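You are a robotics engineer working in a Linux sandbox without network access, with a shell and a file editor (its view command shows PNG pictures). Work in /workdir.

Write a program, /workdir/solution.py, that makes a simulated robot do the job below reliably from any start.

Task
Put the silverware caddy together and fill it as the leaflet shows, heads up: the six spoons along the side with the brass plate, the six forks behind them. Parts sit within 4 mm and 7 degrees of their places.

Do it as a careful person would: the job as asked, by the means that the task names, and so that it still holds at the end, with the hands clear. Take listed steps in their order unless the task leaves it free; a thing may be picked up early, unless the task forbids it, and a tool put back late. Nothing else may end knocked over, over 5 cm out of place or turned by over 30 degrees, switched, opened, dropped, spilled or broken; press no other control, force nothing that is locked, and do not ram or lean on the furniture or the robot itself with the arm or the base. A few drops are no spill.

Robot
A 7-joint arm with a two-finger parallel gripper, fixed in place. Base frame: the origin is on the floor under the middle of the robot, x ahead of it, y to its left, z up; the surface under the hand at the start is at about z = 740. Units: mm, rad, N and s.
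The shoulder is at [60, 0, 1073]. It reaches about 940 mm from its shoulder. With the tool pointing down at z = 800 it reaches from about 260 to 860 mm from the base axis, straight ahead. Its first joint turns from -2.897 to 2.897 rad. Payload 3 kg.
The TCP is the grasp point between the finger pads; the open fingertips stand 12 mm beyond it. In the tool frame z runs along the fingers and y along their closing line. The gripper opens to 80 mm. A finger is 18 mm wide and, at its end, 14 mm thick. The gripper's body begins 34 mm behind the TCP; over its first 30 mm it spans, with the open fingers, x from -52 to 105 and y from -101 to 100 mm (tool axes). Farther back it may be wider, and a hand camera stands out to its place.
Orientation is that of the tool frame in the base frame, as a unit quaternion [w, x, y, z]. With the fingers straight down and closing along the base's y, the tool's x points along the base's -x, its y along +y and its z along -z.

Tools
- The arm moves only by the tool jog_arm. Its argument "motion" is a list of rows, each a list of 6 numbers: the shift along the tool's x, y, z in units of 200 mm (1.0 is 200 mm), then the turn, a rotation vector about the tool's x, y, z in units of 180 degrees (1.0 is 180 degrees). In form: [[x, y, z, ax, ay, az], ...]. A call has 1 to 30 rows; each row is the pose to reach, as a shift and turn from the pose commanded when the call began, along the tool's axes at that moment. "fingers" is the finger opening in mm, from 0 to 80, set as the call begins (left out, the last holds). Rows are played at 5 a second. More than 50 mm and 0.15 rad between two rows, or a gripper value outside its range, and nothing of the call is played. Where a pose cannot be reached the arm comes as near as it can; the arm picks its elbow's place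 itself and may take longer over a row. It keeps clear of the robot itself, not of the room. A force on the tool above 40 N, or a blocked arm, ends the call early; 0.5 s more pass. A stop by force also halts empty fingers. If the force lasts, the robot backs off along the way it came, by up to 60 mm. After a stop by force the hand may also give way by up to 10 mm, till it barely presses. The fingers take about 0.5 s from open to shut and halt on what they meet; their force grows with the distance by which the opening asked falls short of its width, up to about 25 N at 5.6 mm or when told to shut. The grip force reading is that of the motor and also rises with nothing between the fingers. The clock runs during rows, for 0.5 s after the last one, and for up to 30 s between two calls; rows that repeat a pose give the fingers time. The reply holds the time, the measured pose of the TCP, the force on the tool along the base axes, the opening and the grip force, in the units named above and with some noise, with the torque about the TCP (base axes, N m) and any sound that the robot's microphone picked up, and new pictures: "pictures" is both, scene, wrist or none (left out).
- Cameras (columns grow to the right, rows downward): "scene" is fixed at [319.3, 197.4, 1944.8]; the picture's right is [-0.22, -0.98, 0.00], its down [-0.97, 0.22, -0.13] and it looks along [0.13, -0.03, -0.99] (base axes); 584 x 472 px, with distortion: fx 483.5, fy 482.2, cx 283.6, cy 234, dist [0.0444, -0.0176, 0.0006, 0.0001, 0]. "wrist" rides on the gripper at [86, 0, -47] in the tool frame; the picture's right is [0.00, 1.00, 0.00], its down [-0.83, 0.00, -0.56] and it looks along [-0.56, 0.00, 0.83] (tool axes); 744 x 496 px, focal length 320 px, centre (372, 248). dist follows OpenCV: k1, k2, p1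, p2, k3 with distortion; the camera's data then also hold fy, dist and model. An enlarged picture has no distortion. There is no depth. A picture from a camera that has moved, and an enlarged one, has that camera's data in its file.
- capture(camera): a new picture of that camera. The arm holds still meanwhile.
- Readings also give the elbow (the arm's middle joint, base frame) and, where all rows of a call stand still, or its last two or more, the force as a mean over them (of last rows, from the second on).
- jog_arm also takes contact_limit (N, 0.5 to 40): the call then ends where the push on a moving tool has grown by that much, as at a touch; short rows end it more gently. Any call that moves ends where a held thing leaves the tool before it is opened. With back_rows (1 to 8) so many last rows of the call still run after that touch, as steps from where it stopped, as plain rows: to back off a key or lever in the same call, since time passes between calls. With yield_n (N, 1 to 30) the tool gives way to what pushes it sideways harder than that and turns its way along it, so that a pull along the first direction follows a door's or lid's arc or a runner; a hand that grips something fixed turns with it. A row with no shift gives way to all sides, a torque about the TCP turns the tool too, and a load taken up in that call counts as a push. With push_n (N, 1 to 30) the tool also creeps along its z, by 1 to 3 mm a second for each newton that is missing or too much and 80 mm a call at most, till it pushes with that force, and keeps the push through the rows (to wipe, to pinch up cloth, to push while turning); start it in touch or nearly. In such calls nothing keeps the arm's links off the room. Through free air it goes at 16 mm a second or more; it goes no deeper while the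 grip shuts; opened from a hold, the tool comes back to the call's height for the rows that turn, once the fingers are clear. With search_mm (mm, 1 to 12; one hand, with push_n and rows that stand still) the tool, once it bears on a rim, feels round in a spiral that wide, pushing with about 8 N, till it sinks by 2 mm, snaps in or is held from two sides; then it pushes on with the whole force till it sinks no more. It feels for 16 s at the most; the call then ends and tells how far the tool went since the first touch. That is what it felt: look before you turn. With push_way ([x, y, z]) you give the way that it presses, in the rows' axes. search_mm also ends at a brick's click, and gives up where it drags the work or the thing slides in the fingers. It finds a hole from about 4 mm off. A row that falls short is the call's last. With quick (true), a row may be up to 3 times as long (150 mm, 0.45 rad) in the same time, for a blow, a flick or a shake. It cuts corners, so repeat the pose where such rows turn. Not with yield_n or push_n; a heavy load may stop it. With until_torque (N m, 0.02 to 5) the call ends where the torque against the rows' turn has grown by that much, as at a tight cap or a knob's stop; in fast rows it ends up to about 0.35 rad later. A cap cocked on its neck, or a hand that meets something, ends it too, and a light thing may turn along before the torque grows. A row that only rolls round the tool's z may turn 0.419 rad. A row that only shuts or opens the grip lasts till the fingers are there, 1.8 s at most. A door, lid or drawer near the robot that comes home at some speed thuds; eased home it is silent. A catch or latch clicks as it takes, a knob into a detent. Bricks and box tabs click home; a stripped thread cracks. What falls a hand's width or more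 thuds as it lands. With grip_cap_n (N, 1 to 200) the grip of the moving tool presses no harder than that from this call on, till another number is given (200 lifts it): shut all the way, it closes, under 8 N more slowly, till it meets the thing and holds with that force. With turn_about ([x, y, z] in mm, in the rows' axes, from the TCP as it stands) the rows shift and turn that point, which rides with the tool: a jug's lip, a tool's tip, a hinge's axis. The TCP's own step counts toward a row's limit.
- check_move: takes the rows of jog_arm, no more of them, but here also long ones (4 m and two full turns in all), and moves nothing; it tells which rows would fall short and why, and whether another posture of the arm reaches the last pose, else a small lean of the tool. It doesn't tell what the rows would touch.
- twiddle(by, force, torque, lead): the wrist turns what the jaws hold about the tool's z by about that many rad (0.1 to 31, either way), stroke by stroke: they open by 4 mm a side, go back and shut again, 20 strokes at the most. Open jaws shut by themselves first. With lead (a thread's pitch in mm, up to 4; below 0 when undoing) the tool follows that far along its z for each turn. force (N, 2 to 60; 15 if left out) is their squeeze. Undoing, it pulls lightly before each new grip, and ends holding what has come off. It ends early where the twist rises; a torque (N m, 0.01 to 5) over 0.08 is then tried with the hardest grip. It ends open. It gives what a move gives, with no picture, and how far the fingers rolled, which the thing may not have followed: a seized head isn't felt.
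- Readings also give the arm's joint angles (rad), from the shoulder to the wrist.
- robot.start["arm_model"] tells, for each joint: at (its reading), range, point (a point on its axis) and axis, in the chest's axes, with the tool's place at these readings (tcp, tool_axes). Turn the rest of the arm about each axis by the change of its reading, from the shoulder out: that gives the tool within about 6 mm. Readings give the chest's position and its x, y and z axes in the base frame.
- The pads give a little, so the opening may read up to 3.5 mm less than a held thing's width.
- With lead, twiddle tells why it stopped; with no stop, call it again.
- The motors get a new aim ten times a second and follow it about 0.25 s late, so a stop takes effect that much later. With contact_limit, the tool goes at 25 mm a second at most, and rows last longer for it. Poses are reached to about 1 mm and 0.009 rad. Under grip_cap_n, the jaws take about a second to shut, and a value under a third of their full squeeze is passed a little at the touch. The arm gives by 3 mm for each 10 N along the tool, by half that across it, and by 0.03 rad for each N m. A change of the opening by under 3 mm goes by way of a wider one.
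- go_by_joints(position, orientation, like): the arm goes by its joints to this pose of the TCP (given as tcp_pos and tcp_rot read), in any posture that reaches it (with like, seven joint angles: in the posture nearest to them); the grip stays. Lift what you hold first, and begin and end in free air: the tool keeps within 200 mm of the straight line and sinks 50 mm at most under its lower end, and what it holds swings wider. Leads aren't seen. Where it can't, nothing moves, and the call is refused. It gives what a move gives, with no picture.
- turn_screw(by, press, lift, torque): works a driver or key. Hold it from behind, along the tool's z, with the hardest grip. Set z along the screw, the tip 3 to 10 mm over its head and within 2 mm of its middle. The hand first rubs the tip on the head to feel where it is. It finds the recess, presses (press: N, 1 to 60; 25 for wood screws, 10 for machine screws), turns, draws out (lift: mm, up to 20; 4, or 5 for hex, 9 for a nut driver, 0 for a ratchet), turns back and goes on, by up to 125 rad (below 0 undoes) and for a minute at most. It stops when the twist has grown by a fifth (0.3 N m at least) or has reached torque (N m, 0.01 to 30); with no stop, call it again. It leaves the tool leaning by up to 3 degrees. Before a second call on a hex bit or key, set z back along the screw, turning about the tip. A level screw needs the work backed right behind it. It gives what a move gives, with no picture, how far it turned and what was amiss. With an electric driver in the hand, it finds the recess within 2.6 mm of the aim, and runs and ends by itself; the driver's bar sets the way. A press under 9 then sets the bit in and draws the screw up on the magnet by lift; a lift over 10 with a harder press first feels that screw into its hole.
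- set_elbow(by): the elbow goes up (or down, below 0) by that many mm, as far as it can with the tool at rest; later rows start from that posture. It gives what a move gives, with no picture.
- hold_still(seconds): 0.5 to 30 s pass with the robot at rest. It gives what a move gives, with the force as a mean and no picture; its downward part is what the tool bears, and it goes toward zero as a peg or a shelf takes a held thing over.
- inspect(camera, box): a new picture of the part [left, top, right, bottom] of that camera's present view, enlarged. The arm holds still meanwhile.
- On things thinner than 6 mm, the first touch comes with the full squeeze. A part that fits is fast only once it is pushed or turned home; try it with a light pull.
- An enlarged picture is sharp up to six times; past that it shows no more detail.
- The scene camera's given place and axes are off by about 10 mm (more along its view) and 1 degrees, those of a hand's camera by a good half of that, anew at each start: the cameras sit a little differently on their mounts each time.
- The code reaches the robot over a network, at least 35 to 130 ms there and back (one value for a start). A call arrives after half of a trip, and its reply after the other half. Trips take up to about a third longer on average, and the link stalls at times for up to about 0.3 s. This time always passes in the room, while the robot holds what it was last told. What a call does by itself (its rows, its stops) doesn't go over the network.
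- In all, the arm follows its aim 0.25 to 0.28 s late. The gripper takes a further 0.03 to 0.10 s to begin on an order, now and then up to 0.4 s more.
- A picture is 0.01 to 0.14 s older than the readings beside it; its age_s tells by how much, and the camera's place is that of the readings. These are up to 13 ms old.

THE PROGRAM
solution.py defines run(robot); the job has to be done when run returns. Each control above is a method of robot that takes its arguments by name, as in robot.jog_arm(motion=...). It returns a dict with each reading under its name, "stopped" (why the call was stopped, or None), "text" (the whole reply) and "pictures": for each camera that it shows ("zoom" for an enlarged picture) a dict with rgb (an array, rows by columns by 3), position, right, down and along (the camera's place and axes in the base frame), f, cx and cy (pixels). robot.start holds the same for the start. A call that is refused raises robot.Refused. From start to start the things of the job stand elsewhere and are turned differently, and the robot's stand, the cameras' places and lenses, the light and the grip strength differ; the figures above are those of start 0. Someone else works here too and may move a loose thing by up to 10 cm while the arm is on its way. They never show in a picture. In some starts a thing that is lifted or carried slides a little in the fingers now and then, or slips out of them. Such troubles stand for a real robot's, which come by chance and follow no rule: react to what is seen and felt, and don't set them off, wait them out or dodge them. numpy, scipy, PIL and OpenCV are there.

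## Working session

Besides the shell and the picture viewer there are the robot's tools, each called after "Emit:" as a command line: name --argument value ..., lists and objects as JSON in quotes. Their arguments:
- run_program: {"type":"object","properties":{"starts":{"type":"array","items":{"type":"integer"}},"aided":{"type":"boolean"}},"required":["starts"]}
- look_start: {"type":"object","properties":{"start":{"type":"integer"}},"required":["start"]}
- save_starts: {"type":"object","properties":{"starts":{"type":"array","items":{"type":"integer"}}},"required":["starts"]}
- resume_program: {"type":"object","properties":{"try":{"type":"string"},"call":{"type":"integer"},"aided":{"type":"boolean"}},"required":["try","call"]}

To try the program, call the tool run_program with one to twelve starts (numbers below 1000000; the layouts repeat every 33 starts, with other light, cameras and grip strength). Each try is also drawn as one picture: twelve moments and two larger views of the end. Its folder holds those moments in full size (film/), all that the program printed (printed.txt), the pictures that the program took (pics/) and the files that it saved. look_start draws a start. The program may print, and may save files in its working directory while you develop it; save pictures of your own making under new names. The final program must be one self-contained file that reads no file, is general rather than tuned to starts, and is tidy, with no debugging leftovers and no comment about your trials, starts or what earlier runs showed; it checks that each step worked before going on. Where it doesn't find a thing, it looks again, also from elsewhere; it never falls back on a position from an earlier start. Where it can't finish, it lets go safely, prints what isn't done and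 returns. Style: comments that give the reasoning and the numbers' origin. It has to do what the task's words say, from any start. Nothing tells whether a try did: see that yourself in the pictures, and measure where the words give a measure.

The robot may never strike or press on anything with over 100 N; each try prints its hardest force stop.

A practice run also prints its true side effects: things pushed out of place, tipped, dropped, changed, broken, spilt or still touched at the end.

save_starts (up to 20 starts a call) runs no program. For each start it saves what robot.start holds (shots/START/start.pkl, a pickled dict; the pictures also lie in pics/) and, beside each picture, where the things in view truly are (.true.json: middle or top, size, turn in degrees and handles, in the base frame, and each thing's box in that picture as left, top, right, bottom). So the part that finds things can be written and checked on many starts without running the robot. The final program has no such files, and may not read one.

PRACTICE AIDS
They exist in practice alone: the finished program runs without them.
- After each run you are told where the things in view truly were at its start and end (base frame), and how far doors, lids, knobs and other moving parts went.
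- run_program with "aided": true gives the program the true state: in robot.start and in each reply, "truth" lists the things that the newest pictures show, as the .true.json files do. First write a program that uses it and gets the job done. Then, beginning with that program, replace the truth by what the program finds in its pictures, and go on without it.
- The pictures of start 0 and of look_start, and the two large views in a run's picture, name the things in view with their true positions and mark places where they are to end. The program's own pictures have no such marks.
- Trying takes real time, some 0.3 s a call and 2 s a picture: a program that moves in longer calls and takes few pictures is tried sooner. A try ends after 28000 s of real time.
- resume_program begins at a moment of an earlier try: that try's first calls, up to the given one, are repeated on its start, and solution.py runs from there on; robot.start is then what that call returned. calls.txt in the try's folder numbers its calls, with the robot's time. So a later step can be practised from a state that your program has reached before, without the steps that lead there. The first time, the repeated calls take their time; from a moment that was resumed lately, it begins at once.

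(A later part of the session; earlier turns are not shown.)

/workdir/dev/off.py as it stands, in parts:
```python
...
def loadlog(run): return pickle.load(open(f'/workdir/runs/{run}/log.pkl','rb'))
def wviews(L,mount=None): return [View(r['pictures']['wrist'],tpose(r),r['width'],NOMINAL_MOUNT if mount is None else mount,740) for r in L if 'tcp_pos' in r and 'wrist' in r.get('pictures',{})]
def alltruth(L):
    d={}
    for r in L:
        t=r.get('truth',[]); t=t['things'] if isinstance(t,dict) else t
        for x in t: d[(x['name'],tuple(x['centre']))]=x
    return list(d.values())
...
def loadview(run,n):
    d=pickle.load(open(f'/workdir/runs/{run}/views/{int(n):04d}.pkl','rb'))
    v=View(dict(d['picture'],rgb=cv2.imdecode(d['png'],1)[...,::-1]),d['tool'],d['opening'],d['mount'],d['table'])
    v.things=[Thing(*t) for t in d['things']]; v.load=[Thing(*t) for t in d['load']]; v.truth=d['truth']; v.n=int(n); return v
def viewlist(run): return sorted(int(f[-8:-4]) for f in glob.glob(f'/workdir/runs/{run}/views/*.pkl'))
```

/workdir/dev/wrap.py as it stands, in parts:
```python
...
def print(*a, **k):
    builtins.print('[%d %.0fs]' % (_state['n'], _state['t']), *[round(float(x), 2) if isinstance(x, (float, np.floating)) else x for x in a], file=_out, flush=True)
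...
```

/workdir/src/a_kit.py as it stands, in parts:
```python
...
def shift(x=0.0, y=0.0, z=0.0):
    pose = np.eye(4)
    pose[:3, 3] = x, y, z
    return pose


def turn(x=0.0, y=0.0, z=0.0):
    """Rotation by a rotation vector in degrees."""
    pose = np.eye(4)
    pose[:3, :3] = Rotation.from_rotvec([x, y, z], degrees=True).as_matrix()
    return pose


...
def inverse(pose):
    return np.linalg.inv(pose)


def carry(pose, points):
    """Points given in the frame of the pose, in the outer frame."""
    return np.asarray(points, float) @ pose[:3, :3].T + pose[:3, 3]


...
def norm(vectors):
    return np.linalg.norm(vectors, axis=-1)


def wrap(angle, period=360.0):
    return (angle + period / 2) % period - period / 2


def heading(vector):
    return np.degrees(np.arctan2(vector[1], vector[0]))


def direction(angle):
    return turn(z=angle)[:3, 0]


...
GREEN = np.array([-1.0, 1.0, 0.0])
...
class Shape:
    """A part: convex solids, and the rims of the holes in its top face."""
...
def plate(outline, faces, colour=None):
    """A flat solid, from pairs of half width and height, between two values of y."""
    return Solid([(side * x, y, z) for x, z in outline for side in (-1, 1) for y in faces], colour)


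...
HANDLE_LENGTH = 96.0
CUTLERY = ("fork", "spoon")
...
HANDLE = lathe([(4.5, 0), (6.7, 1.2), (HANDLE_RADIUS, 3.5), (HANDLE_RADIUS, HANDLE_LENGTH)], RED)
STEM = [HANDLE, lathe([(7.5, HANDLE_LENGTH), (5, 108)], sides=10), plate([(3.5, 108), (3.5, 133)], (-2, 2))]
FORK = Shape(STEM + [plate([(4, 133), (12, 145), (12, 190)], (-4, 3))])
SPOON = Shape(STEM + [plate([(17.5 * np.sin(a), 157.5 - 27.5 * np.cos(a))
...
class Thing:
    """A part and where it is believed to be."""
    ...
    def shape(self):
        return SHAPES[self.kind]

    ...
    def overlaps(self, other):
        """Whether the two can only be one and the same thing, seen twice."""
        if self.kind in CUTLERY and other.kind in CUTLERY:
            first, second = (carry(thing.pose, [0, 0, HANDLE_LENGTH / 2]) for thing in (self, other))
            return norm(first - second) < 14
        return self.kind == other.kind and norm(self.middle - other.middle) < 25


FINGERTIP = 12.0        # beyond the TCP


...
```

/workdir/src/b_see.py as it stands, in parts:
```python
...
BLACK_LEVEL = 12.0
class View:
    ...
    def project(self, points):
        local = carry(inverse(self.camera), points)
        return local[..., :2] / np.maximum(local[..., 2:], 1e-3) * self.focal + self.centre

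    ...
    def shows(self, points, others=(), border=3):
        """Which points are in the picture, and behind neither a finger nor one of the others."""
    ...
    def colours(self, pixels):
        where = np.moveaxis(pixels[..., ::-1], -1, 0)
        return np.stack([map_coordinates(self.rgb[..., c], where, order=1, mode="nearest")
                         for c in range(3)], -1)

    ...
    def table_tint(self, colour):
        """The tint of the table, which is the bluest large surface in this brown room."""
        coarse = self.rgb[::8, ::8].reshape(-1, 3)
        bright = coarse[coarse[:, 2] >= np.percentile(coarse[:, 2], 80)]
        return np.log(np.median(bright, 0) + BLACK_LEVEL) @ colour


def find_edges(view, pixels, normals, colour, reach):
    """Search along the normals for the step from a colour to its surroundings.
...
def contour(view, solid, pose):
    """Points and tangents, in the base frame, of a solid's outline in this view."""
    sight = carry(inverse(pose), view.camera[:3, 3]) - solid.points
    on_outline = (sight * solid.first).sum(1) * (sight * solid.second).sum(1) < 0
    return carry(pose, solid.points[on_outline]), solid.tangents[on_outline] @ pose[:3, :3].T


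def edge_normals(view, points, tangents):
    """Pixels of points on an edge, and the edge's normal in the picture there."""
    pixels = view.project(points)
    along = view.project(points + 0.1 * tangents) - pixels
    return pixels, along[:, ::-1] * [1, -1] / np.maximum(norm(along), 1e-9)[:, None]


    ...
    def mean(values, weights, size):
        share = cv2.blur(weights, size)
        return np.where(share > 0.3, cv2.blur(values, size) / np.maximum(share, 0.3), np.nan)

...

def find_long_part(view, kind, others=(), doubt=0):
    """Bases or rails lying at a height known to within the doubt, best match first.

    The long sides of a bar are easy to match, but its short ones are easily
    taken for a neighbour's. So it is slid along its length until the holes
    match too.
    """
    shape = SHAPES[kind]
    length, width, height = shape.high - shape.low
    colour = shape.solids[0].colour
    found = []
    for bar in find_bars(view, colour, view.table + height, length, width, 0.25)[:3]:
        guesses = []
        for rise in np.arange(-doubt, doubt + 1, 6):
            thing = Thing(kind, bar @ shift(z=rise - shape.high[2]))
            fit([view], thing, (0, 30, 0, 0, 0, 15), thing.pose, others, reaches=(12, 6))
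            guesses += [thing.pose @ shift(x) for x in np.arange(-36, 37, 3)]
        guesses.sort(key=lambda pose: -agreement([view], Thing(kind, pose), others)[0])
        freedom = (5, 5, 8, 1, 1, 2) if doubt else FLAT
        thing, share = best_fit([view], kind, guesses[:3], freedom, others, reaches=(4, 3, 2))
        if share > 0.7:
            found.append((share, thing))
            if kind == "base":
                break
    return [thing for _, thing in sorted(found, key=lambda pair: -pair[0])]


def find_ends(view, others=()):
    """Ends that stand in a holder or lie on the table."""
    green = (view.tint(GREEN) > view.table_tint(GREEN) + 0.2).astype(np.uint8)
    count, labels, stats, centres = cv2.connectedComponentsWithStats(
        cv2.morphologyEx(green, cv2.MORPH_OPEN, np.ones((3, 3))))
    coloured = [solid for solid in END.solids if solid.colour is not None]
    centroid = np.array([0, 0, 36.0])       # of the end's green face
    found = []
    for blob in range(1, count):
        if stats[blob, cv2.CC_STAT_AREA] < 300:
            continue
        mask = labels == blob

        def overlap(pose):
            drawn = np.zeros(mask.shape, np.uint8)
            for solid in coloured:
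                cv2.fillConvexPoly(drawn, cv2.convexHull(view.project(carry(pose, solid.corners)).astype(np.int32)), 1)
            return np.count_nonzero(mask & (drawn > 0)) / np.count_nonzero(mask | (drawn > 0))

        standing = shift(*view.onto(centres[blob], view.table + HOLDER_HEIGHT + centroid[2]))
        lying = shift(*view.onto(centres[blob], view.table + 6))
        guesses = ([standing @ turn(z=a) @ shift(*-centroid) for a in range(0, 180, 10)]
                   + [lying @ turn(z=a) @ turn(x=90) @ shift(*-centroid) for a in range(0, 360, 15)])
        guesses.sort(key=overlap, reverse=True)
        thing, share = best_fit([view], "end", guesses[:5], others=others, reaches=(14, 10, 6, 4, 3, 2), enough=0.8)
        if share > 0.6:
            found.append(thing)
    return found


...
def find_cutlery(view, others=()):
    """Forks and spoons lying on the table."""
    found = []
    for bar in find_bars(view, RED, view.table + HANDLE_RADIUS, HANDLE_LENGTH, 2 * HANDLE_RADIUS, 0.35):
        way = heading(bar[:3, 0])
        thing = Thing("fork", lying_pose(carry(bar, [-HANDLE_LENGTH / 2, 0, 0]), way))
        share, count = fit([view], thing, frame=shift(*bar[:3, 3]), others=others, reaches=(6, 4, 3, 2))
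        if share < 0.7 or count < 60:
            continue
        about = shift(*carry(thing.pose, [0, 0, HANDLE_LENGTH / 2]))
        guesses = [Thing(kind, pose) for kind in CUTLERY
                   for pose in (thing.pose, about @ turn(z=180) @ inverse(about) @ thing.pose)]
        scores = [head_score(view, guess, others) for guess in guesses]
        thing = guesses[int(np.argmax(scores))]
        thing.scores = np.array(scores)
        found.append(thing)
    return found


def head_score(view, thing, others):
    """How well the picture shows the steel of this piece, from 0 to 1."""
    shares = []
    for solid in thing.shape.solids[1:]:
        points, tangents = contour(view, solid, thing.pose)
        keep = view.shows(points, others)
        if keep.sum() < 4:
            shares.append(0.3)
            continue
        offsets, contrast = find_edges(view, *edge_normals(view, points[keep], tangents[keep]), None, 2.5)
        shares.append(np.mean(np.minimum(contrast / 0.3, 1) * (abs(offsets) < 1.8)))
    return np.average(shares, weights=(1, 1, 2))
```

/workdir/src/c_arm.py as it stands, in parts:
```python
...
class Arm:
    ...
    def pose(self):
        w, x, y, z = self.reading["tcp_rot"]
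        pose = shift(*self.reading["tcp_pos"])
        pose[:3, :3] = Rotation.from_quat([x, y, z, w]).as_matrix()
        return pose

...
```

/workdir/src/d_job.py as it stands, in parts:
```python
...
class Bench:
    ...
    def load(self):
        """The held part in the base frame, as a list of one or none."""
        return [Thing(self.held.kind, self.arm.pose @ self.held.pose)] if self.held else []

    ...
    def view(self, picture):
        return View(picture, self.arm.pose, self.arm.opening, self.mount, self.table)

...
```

View /workdir/dev/m.png

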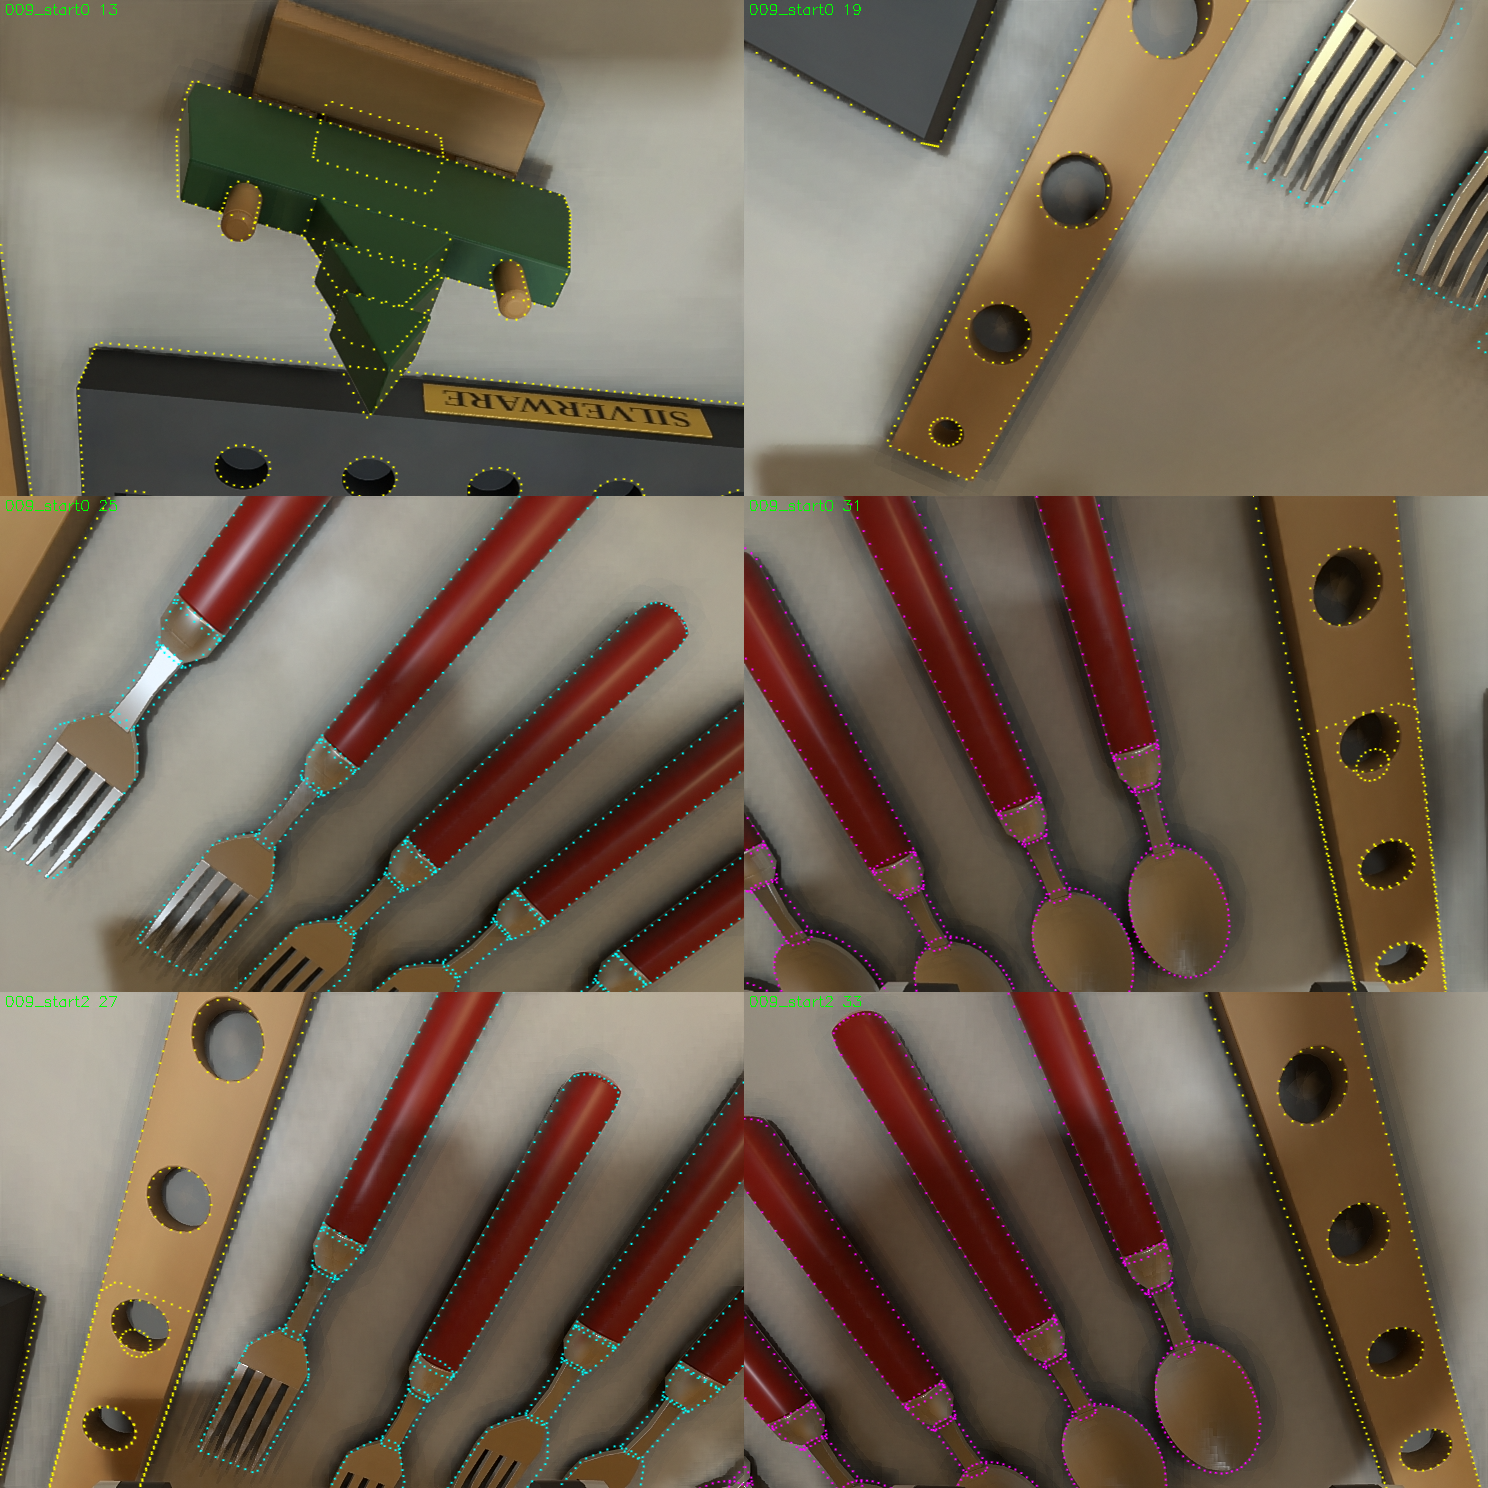

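```bash
cd /workdir; python3 - <<'EOF'
s=open('src/b_see.py').read()
old=s[s.index("        about = shift(*carry(thing.pose, [0, 0, HANDLE"):]
new='''        about = shift(*carry(thing.pose, [0, 0, HANDLE_LENGTH / 2]))
        ways = [Thing("spoon", pose) for pose in (thing.pose, about @ turn(z=180) @ inverse(about) @ thing.pose)]
        steel = [steel_edges(view, way, others) for way in ways]
        thing = ways[int(np.argmax(steel))]
        thing.scores = np.array(steel + [tines(view, thing.pose)])  #DBG
        # Tines give 0.1 and more even in a blurred picture, a bowl's gleam under 0.06.
        if tines(view, thing.pose) > 0.08:
            thing.kind = "fork"
        found.append(thing)
    return found


def steel_edges(view, thing, others):
    """How clearly the picture shows the ferrule and the neck of this piece, from 0 to 1."""
    shares = []
    for solid in STEM[1:]:
        points, tangents = contour(view, solid, thing.pose)
        keep = view.shows(points, others) & (abs(tangents @ thing.pose[:3, 2]) > 0.8)
        if keep.sum() < 4:
            shares.append(0.25)     # between bare table and steel
            continue
        offsets, contrast = find_edges(view, *edge_normals(view, points[keep], tangents[keep]), None, 2.5)
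        shares.append(np.mean(np.minimum(contrast / 0.3, 1) * (abs(offsets) < 1.8)))
    return np.mean(shares)


def tines(view, pose):
    """Strength of stripes 6.3 mm apart, as a fork's tines are, across the head of this piece."""
    across, along = np.arange(-11, 11.1, 0.5), np.arange(157, 178, 2)
    grid = np.stack(np.broadcast_arrays(across[None], 0, along[:, None]), -1)
    logs = np.log(view.colours(view.project(carry(pose, grid))).mean(-1) + BLACK_LEVEL)
    window = np.hanning(len(across))
    logs -= (logs @ window / window.sum())[:, None]
    return 2 * np.mean(abs(logs @ (window * np.exp(2j * np.pi * across / 6.3)))) / window.sum()
'''
s=s.replace(old,new)
s=s.replace("view.table_tint(GREEN) + 0.2)","view.table_tint(GREEN) + 0.15)")
s=s.replace('''        if share > 0.6:
            found.append(thing)
    return found
''','''        if share > 0.6:
            found.append((share, thing))
    return distinct(found)
''')
s=s.replace("    return [thing for _, thing in sorted(found, key=lambda pair: -pair[0])]\n","    return distinct(found)\n")
s=s.replace('''def find_long_part(''','''def distinct(scored):
    """From pairs of agreement and thing, the things, best first and none twice."""
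    things = []
    for _, thing in sorted(scored, key=lambda pair: -pair[0]):
        if not any(thing.overlaps(other) for other in things):
            things.append(thing)
    return things


def find_long_part(''')
open('src/b_see.py','w').write(s)
s=open('src/a_kit.py').read()
old=s[s.index("        if self.kind in CUTLERY and other.kind"):s.index("FINGERTIP =")]
new='''        if self.kind in CUTLERY and other.kind in CUTLERY:
            apart = carry(inverse(self.pose), carry(other.pose, [0, 0, HANDLE_LENGTH / 2]))
            return norm(apart[:2]) < 12 and abs(apart[2] - HANDLE_LENGTH / 2) < 80
        apart = abs(carry(inverse(self.pose), other.middle) - self.shape.middle)
        return self.kind == other.kind and apart[0] < 0.7 * self.shape.high[0] * 2 and norm(apart[1:]) < 25


'''
s=s.replace(old,new).replace("FORK = Shape(STEM + [plate([(4, 133), (12, 145), (12, 190)], (-4, 3))])","FORK = Shape(STEM + [plate([(4, 133), (12, 145), (12, 153), (10.5, 190)], (-4, 3))])")
open('src/a_kit.py','w').write(s)
EOF
cat > dev/t3.py <<'EOF'
exec(open('/workdir/dev/off.py').read())
M=pickle.load(open('/workdir/dev/mounts.pkl','rb')); rows=[]
sets=[]
for s in (0,6,7,9,11,41):
    L=loadlog(f'007_start{s}'); V=wviews(L[1:],M[s]); sets.append((f'007_{s}',[V[k] for k in (0,5,6,7)],alltruth(L)))
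for s in (0,2,11):
    V=[loadview(f'009_start{s}',n) for n in viewlist(f'009_start{s}')[5:]]; sets.append((f'009_{s}',[v for v in V if v.focal<330],alltruth([{'truth':v.truth} for v in V])))
for name,V,T in sets:
    F=[];S=[];D=[];bad=0
    for v in V:
        for th in find_cutlery(v):
            t=min(T,key=lambda t:norm(th.middle-t['centre'])); full=v.shows(th.points).mean()>.95
            hm=carry(th.pose,[0,0,48]); t=min(T,key=lambda t:norm(hm+47*direction(t['yaw']+90)-t['centre']) if 'bistro' in t['name'] else 1e9)
            if norm(hm+47*direction(t['yaw']+90)-t['centre'])>15: continue
            if abs(wrap(heading(th.pose[:3,2])-t['yaw']-90))>10: bad+=1; print('flipped',name,full,th.scores); continue
            if full: (F if 'fork' in t['name'] else S).append(th.scores[2]); D.append(abs(th.scores[0]-th.scores[1]))
    print(name,'fork',np.sort(F)[:5],len(F),'spoon',np.sort(S)[-5:],len(S),'dir',np.sort(D)[:4])
EOF
python3 dev/t3.py
```

```text
007_0 fork [0.12 0.19 0.32 0.32 0.37] 11 spoon [0.03 0.03 0.04 0.05 0.06] 10 dir [0.47 0.49 0.5  0.54]
007_6 fork [0.05 0.07 0.1  0.1  0.12] 6 spoon [] 0 dir [0.13 0.3  0.32 0.42]
007_7 fork [0.16 0.17 0.43 0.46 0.48] 10 spoon [0.03 0.03 0.05 0.06 0.06] 9 dir [0.43 0.55 0.6  0.61]
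007_9 fork [0.51 0.51 0.58 0.6 ] 4 spoon [0.02 0.02 0.04 0.04 0.05] 9 dir [0.42 0.53 0.54 0.56]
007_11 fork [0.08 0.15 0.16 0.24 0.27] 9 spoon [] 0 dir [0.53 0.55 0.56 0.6 ]
007_41 fork [0.09 0.13 0.17 0.21 0.23] 12 spoon [0.01 0.01 0.02 0.02 0.04] 9 dir [0.25 0.44 0.52 0.53]
009_0 fork [0.12 0.22 0.22 0.29 0.31] 15 spoon [0.02 0.02 0.02 0.03 0.03] 10 dir [0.21 0.32 0.49 0.5 ]
009_2 fork [0.12 0.29 0.35 0.37 0.37] 12 spoon [0.02 0.02 0.03 0.03 0.03] 9 dir [0.48 0.53 0.6  0.62]
009_11 fork [0.12 0.15 0.19 0.2  0.26] 13 spoon [0.02 0.02 0.02 0.02 0.03] 7 dir [0.11 0.38 0.42 0.49]
```

```bash
cd /workdir && ls -la . src dev runs && cat src/a_kit.py
```

```text
.:
total 84
drwxr-xr-x  8 agent agent  4096 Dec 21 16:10 .
drwxr-xr-x 22 root  root   4096 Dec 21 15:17 ..
drwxr-xr-x  2 agent agent  4096 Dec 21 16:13 dev
drwxr-xr-x  2 agent agent  4096 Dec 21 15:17 pics
drwxr-xr-x 17 agent agent  4096 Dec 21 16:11 runs
drwxr-xr-x 14 agent agent  4096 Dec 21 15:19 shots
-rw-r--r--  1 agent agent 52393 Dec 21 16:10 solution.py
drwxr-xr-x  2 agent agent  4096 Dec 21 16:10 src
drwxr-xr-x  3 agent agent  4096 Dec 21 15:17 start0

dev:
total 7680
drwxr-xr-x 2 agent agent    4096 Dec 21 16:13 .
drwxr-xr-x 8 agent agent    4096 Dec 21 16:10 ..
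-rwxr-xr-x 1 agent agent     320 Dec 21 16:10 build.sh
-rw-r--r-- 1 agent agent     643 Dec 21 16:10 e1.py
-rw-r--r-- 1 agent agent     994 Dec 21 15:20 list.py
-rw-r--r-- 1 agent agent 2827953 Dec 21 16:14 m.png
-rw-r--r-- 1 agent agent 2333367 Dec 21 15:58 m1.png
-rw-r--r-- 1 agent agent    1480 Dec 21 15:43 m2.py
-rw-r--r-- 1 agent agent    1235 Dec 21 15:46 m3.py
-rw-r--r-- 1 agent agent    5615 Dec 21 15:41 meas.py
-rw-r--r-- 1 agent agent     603 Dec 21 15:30 mont.py
-rw-r--r-- 1 agent agent    1094 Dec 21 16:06 mounts.pkl
-rw-r--r-- 1 agent agent    2274 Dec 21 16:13 off.py
-rw-r--r-- 1 agent agent 2607006 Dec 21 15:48 scenes.png
-rw-r--r-- 1 agent agent     353 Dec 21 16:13 show.py
-rw-r--r-- 1 agent agent    1004 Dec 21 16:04 t1.py
-rw-r--r-- 1 agent agent     714 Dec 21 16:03 t2.py
-rw-r--r-- 1 agent agent    1195 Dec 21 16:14 t3.py
-rw-r--r-- 1 agent agent    3433 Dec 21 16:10 wrap.py
-rw-r--r-- 1 agent agent     638 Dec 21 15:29 x1.py
-rw-r--r-- 1 agent agent    1036 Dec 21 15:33 x2.py
-rw-r--r-- 1 agent agent    1663 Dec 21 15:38 x3.py
-rw-r--r-- 1 agent agent    2088 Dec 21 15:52 x4.py
-rw-r--r-- 1 agent agent    2760 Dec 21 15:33 xlib.py

runs:
total 68
drwxr-xr-x 17 agent agent 4096 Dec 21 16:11 .
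drwxr-xr-x  8 agent agent 4096 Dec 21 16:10 ..
drwxr-xr-x  3 agent agent 4096 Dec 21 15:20 002_start1
drwxr-xr-x  4 agent agent 4096 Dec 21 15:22 003_start0
drwxr-xr-x  4 agent agent 4096 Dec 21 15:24 004_start0
drwxr-xr-x  4 agent agent 4096 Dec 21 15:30 005_start0
drwxr-xr-x  4 agent agent 4096 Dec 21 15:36 006_start0
drwxr-xr-x  4 agent agent 4096 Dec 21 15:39 007_start0
drwxr-xr-x  4 agent agent 4096 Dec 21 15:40 007_start11
drwxr-xr-x  4 agent agent 4096 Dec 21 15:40 007_start41
drwxr-xr-x  4 agent agent 4096 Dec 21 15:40 007_start6
drwxr-xr-x  4 agent agent 4096 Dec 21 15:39 007_start7
drwxr-xr-x  4 agent agent 4096 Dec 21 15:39 007_start9
drwxr-xr-x  4 agent agent 4096 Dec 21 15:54 008_start0
drwxr-xr-x  6 agent agent 4096 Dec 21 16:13 009_start0
drwxr-xr-x  6 agent agent 4096 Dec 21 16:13 009_start11
drwxr-xr-x  6 agent agent 4096 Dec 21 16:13 009_start2

src:
total 64
drwxr-xr-x 2 agent agent  4096 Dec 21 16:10 .
drwxr-xr-x 8 agent agent  4096 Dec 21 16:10 ..
-rw-r--r-- 1 agent agent 10304 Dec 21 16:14 a_kit.py
-rw-r--r-- 1 agent agent 19205 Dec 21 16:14 b_see.py
-rw-r--r-- 1 agent agent  6625 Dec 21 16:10 c_arm.py
-rw-r--r-- 1 agent agent 13357 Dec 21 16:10 d_job.py
"""Build the silverware caddy and fill it, in the order of the leaflet.

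The hand camera is first calibrated on the caddy's base. Then the two ends go
into the slots, the two rails onto the pegs, the forks into the row away from
the brass plate and the spoons into the row beside it. A piece of cutlery lies
flat but has to go in upright, so it is pinched lightly by the edges of its
head and raised with its handle's end resting on the table: it swings down
between the fingers and can be lowered into its hole from above.

Every part is looked for afresh before it is gripped, measured in the hand
before it is fitted, and looked at in its place afterwards.

Lengths are in mm. Poses are 4 x 4 matrices in the robot's base frame.
"""

import itertools

import cv2
import numpy as np
from scipy.ndimage import map_coordinates
from scipy.spatial import ConvexHull
from scipy.spatial.transform import Rotation

UP = np.array([0.0, 0.0, 1.0])


class Trouble(Exception):
    """A step did not go as planned; the message says what was seen or felt."""


# ---------------------------------------------------------------- poses

def shift(x=0.0, y=0.0, z=0.0):
    pose = np.eye(4)
    pose[:3, 3] = x, y, z
    return pose


def turn(x=0.0, y=0.0, z=0.0):
    """Rotation by a rotation vector in degrees."""
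    pose = np.eye(4)
    pose[:3, :3] = Rotation.from_rotvec([x, y, z], degrees=True).as_matrix()
    return pose


def twist(six):
    """Pose from a shift in mm and a rotation vector in degrees."""
    return shift(*six[:3]) @ turn(*six[3:])


def inverse(pose):
    return np.linalg.inv(pose)


def carry(pose, points):
    """Points given in the frame of the pose, in the outer frame."""
    return np.asarray(points, float) @ pose[:3, :3].T + pose[:3, 3]


def rotation_vector(pose):
    return Rotation.from_matrix(pose[:3, :3]).as_rotvec(degrees=True)


def norm(vectors):
    return np.linalg.norm(vectors, axis=-1)


def wrap(angle, period=360.0):
    return (angle + period / 2) % period - period / 2


def heading(vector):
    return np.degrees(np.arctan2(vector[1], vector[0]))


def direction(angle):
    return turn(z=angle)[:3, 0]


def angle_between(a, b):
    return np.degrees(np.arctan2(norm(np.cross(a, b)), np.dot(a, b)))


def placed_at(pose, point):
    """The same orientation at another point."""
    return shift(*(point - pose[:3, 3])) @ pose


# ---------------------------------------------------------------- the kit
# All sizes were measured on the parts in enlarged, rectified pictures.

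# Weights on red, green and blue that make a surface stand out from its
# surroundings. They are used on differences across an edge, so that neither
# the brightness nor the colour cast of a camera matters.
RED = np.array([1.0, -1.0, 0.0])
GREEN = np.array([-1.0, 1.0, 0.0])
WOOD = np.array([1.0, 0.0, -1.0])
DARK = np.array([-1.0, -1.0, -1.0]) / 3


class Solid:
    """A convex lump of a part: its faces, and points along its edges."""

    def __init__(self, corners, colour=None, spacing=3.0):
        corners = np.array(corners, float)
        hull = ConvexHull(corners)
        self.colour = colour
        self.corners = corners[hull.vertices]
        self.faces = np.unique(hull.equations.round(4), axis=0)
        rows = []
        for face, neighbours in enumerate(hull.neighbors):
            for k, other in enumerate(neighbours):
                first, second = hull.equations[[face, other], :3]
                if other < face or first @ second > 0.9999:
                    continue
                a, b = corners[np.delete(hull.simplices[face], k)]
                count = int(np.ceil(norm(b - a) / spacing))
                for part in (np.arange(count) + 0.5) / count:
                    rows.append([a + part * (b - a), (b - a) / norm(b - a), first, second])
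        self.points, self.tangents, self.first, self.second = np.array(rows).transpose(1, 0, 2)

    def entry(self, eye, points, margin=0.0):
        """Where rays from the eye enter the solid: 1 at their point, inf for a miss."""
        room = margin - (self.faces[:, :3] @ eye + self.faces[:, 3])
        rate = (points - eye) @ self.faces[:, :3].T
        crossing = room / np.where(abs(rate) < 1e-9, 1e-9, rate)
        enter = np.where(rate < 0, crossing, 0.0).max(1)
        leave = np.where(rate < 0, np.inf, crossing).min(1)
        return np.where(enter < leave, enter, np.inf)


class Shape:
    """A part: convex solids, and the rims of the holes in its top face."""

    def __init__(self, solids, rims=()):
        self.solids = solids
        self.corners = np.vstack([solid.corners for solid in solids])
        self.points = np.vstack([self.corners] + [solid.points for solid in solids])
        self.low, self.high = self.corners.min(0), self.corners.max(0)
        self.middle = (self.low + self.high) / 2
        self.rims = np.vstack(rims) if rims else np.zeros((0, 2, 3))


def block(xs, ys, zs, colour=None):
    return Solid(list(itertools.product(xs, ys, zs)), colour)


def lathe(profile, colour=None, x=0.0, sides=20):
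    """A round solid along z, from pairs of radius and height."""
    ring = [direction(angle) for angle in np.arange(sides) * 360 / sides]
    return Solid([r * way + [x, 0, z] for r, z in profile for way in ring], colour)


def plate(outline, faces, colour=None):
    """A flat solid, from pairs of half width and height, between two values of y."""
    return Solid([(side * x, y, z) for x, z in outline for side in (-1, 1) for y in faces], colour)


def round_rim(x, y, z, radius):
    angles = np.arange(20) * 18
    return np.array([[radius * direction(a) + [x, y, z], direction(a + 90)] for a in angles])


def slot_rim(x):
    long = [[[x + side * 6.5, y, 0], [0, 1, 0]] for side in (-1, 1) for y in range(-15, 16, 3)]
    short = [[[x + dx, side * 18.5, 0], [1, 0, 0]] for side in (-1, 1) for dx in (-3, 0, 3)]
    return np.array(long + short, float)


HOLES_X = (-110.0, -66.0, -22.0, 22.0, 66.0, 110.0)   # along the base, 44 apart
ROW_Y = {"spoon": -34.0, "fork": 34.0}                # the brass plate is on the side of -y
SLOT_X = 147.0
BASE_HEIGHT = 26.0
SOCKET_DEPTH = 12.0
TENON = 18.0
SHOULDER_HEIGHT = 50.0      # the rails rest on the ends this far over the base
PEG_TOP = 67.0
RAIL_THICKNESS = 12.0
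HOLDER_HEIGHT = 23.0
HANDLE_RADIUS = 7.5
HANDLE_LENGTH = 96.0
CUTLERY = ("fork", "spoon")

# Origin in the middle of the top face.
BASE = Shape([block((-165, 165), (-62, 62), (-BASE_HEIGHT, 0), DARK)],
             [round_rim(x, y, 0, 9.25) for x in HOLES_X for y in ROW_Y.values()]
             + [slot_rim(-SLOT_X), slot_rim(SLOT_X)])

# Origin in the middle of the body's underside, x along its width.
END = Shape([plate([(56, 0), (56, 12), (49, SHOULDER_HEIGHT)], (-6, 6), GREEN),
             plate([(17.5, SHOULDER_HEIGHT), (7.5, 72)], (-6, 6), GREEN),
             plate([(14, 72), (5, 93)], (-6, 6), GREEN),
             plate([(10, 93), (0.2, 118)], (-6, 6), GREEN),
             block((-18, 18), (-6, 6), (-TENON, 0))]
            + [lathe([(4, SHOULDER_HEIGHT), (4, PEG_TOP)], x=y, sides=10) for y in ROW_Y.values()])

# The wooden block that an end stands in at first, in the frame of that end.
HOLDER = Shape([block((-40, 40), (-31, 31), (-HOLDER_HEIGHT, 0))])

# Origin in the middle of the underside, x along its length.
RAIL = Shape([block((-160, 160), (-15, 15), (0, RAIL_THICKNESS), WOOD)],
             [round_rim(x, 0, RAIL_THICKNESS, 9.25) for x in HOLES_X]
             + [round_rim(x, 0, RAIL_THICKNESS, 5) for x in (-SLOT_X, SLOT_X)])

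# Origin at the handle's end, z toward the head, the hollow side toward -y.
HANDLE = lathe([(4.5, 0), (6.7, 1.2), (HANDLE_RADIUS, 3.5), (HANDLE_RADIUS, HANDLE_LENGTH)], RED)
STEM = [HANDLE, lathe([(7.5, HANDLE_LENGTH), (5, 108)], sides=10), plate([(3.5, 108), (3.5, 133)], (-2, 2))]
FORK = Shape(STEM + [plate([(4, 133), (12, 145), (12, 153), (10.5, 190)], (-4, 3))])
SPOON = Shape(STEM + [plate([(17.5 * np.sin(a), 157.5 - 27.5 * np.cos(a))
                             for a in np.radians(np.arange(10, 171, 20))], (-4, 2))])

SHAPES = {"base": BASE, "end": END, "holder": HOLDER, "rail": RAIL, "fork": FORK, "spoon": SPOON}


class Thing:
    """A part and where it is believed to be."""

    def __init__(self, kind, pose):
        self.kind, self.pose = kind, pose

    @property
    def shape(self):
        return SHAPES[self.kind]

    @property
    def middle(self):
        return carry(self.pose, self.shape.middle)

    @property
    def points(self):
        return carry(self.pose, self.shape.points)

    def overlaps(self, other):
        """Whether the two can only be one and the same thing, seen twice."""
        if self.kind in CUTLERY and other.kind in CUTLERY:
            apart = carry(inverse(self.pose), carry(other.pose, [0, 0, HANDLE_LENGTH / 2]))
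            return norm(apart[:2]) < 12 and abs(apart[2] - HANDLE_LENGTH / 2) < 80
        apart = abs(carry(inverse(self.pose), other.middle) - self.shape.middle)
        return self.kind == other.kind and apart[0] < 0.7 * self.shape.high[0] * 2 and norm(apart[1:]) < 25


FINGERTIP = 12.0        # beyond the TCP


def hand_boxes(opening):
    """The hand as boxes in the tool frame, each as its lowest and highest corner.

    Fingertips, body width and camera reach are the robot's data. The fingers
    thicken from 14 to 27 mm toward the body, which is 64 mm deep but for a
    narrow middle; both were read from pictures of the hand.
    """
    boxes = [[(-33, -101, -100), (33, 101, -34)],
             [(-52, -20, -100), (105, 20, -34)],
             [(-75, -75, -200), (75, 75, -100)]]
    inner = opening / 2
    for half, thick, top, tip in ((9, 14, -7, 12), (10, 20, -15, -7), (11, 27, -34, -15)):
        boxes += [[(-half, inner, top), (half, inner + thick, tip)],
                  [(-half, -inner - thick, top), (half, -inner, tip)]]
    return np.array(boxes, float)


def gap(boxes, pose, points):
    """Least distance of the points from boxes that ride on the pose; below 0 inside."""
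    local = carry(inverse(pose), points)
    local = local[norm(local) < 330]
    if not len(local):
        return np.inf
    outside = np.maximum(boxes[:, None, 0] - local, local - boxes[:, None, 1])
    return float((norm(np.maximum(outside, 0)) + np.minimum(outside.max(2), 0)).min())
```

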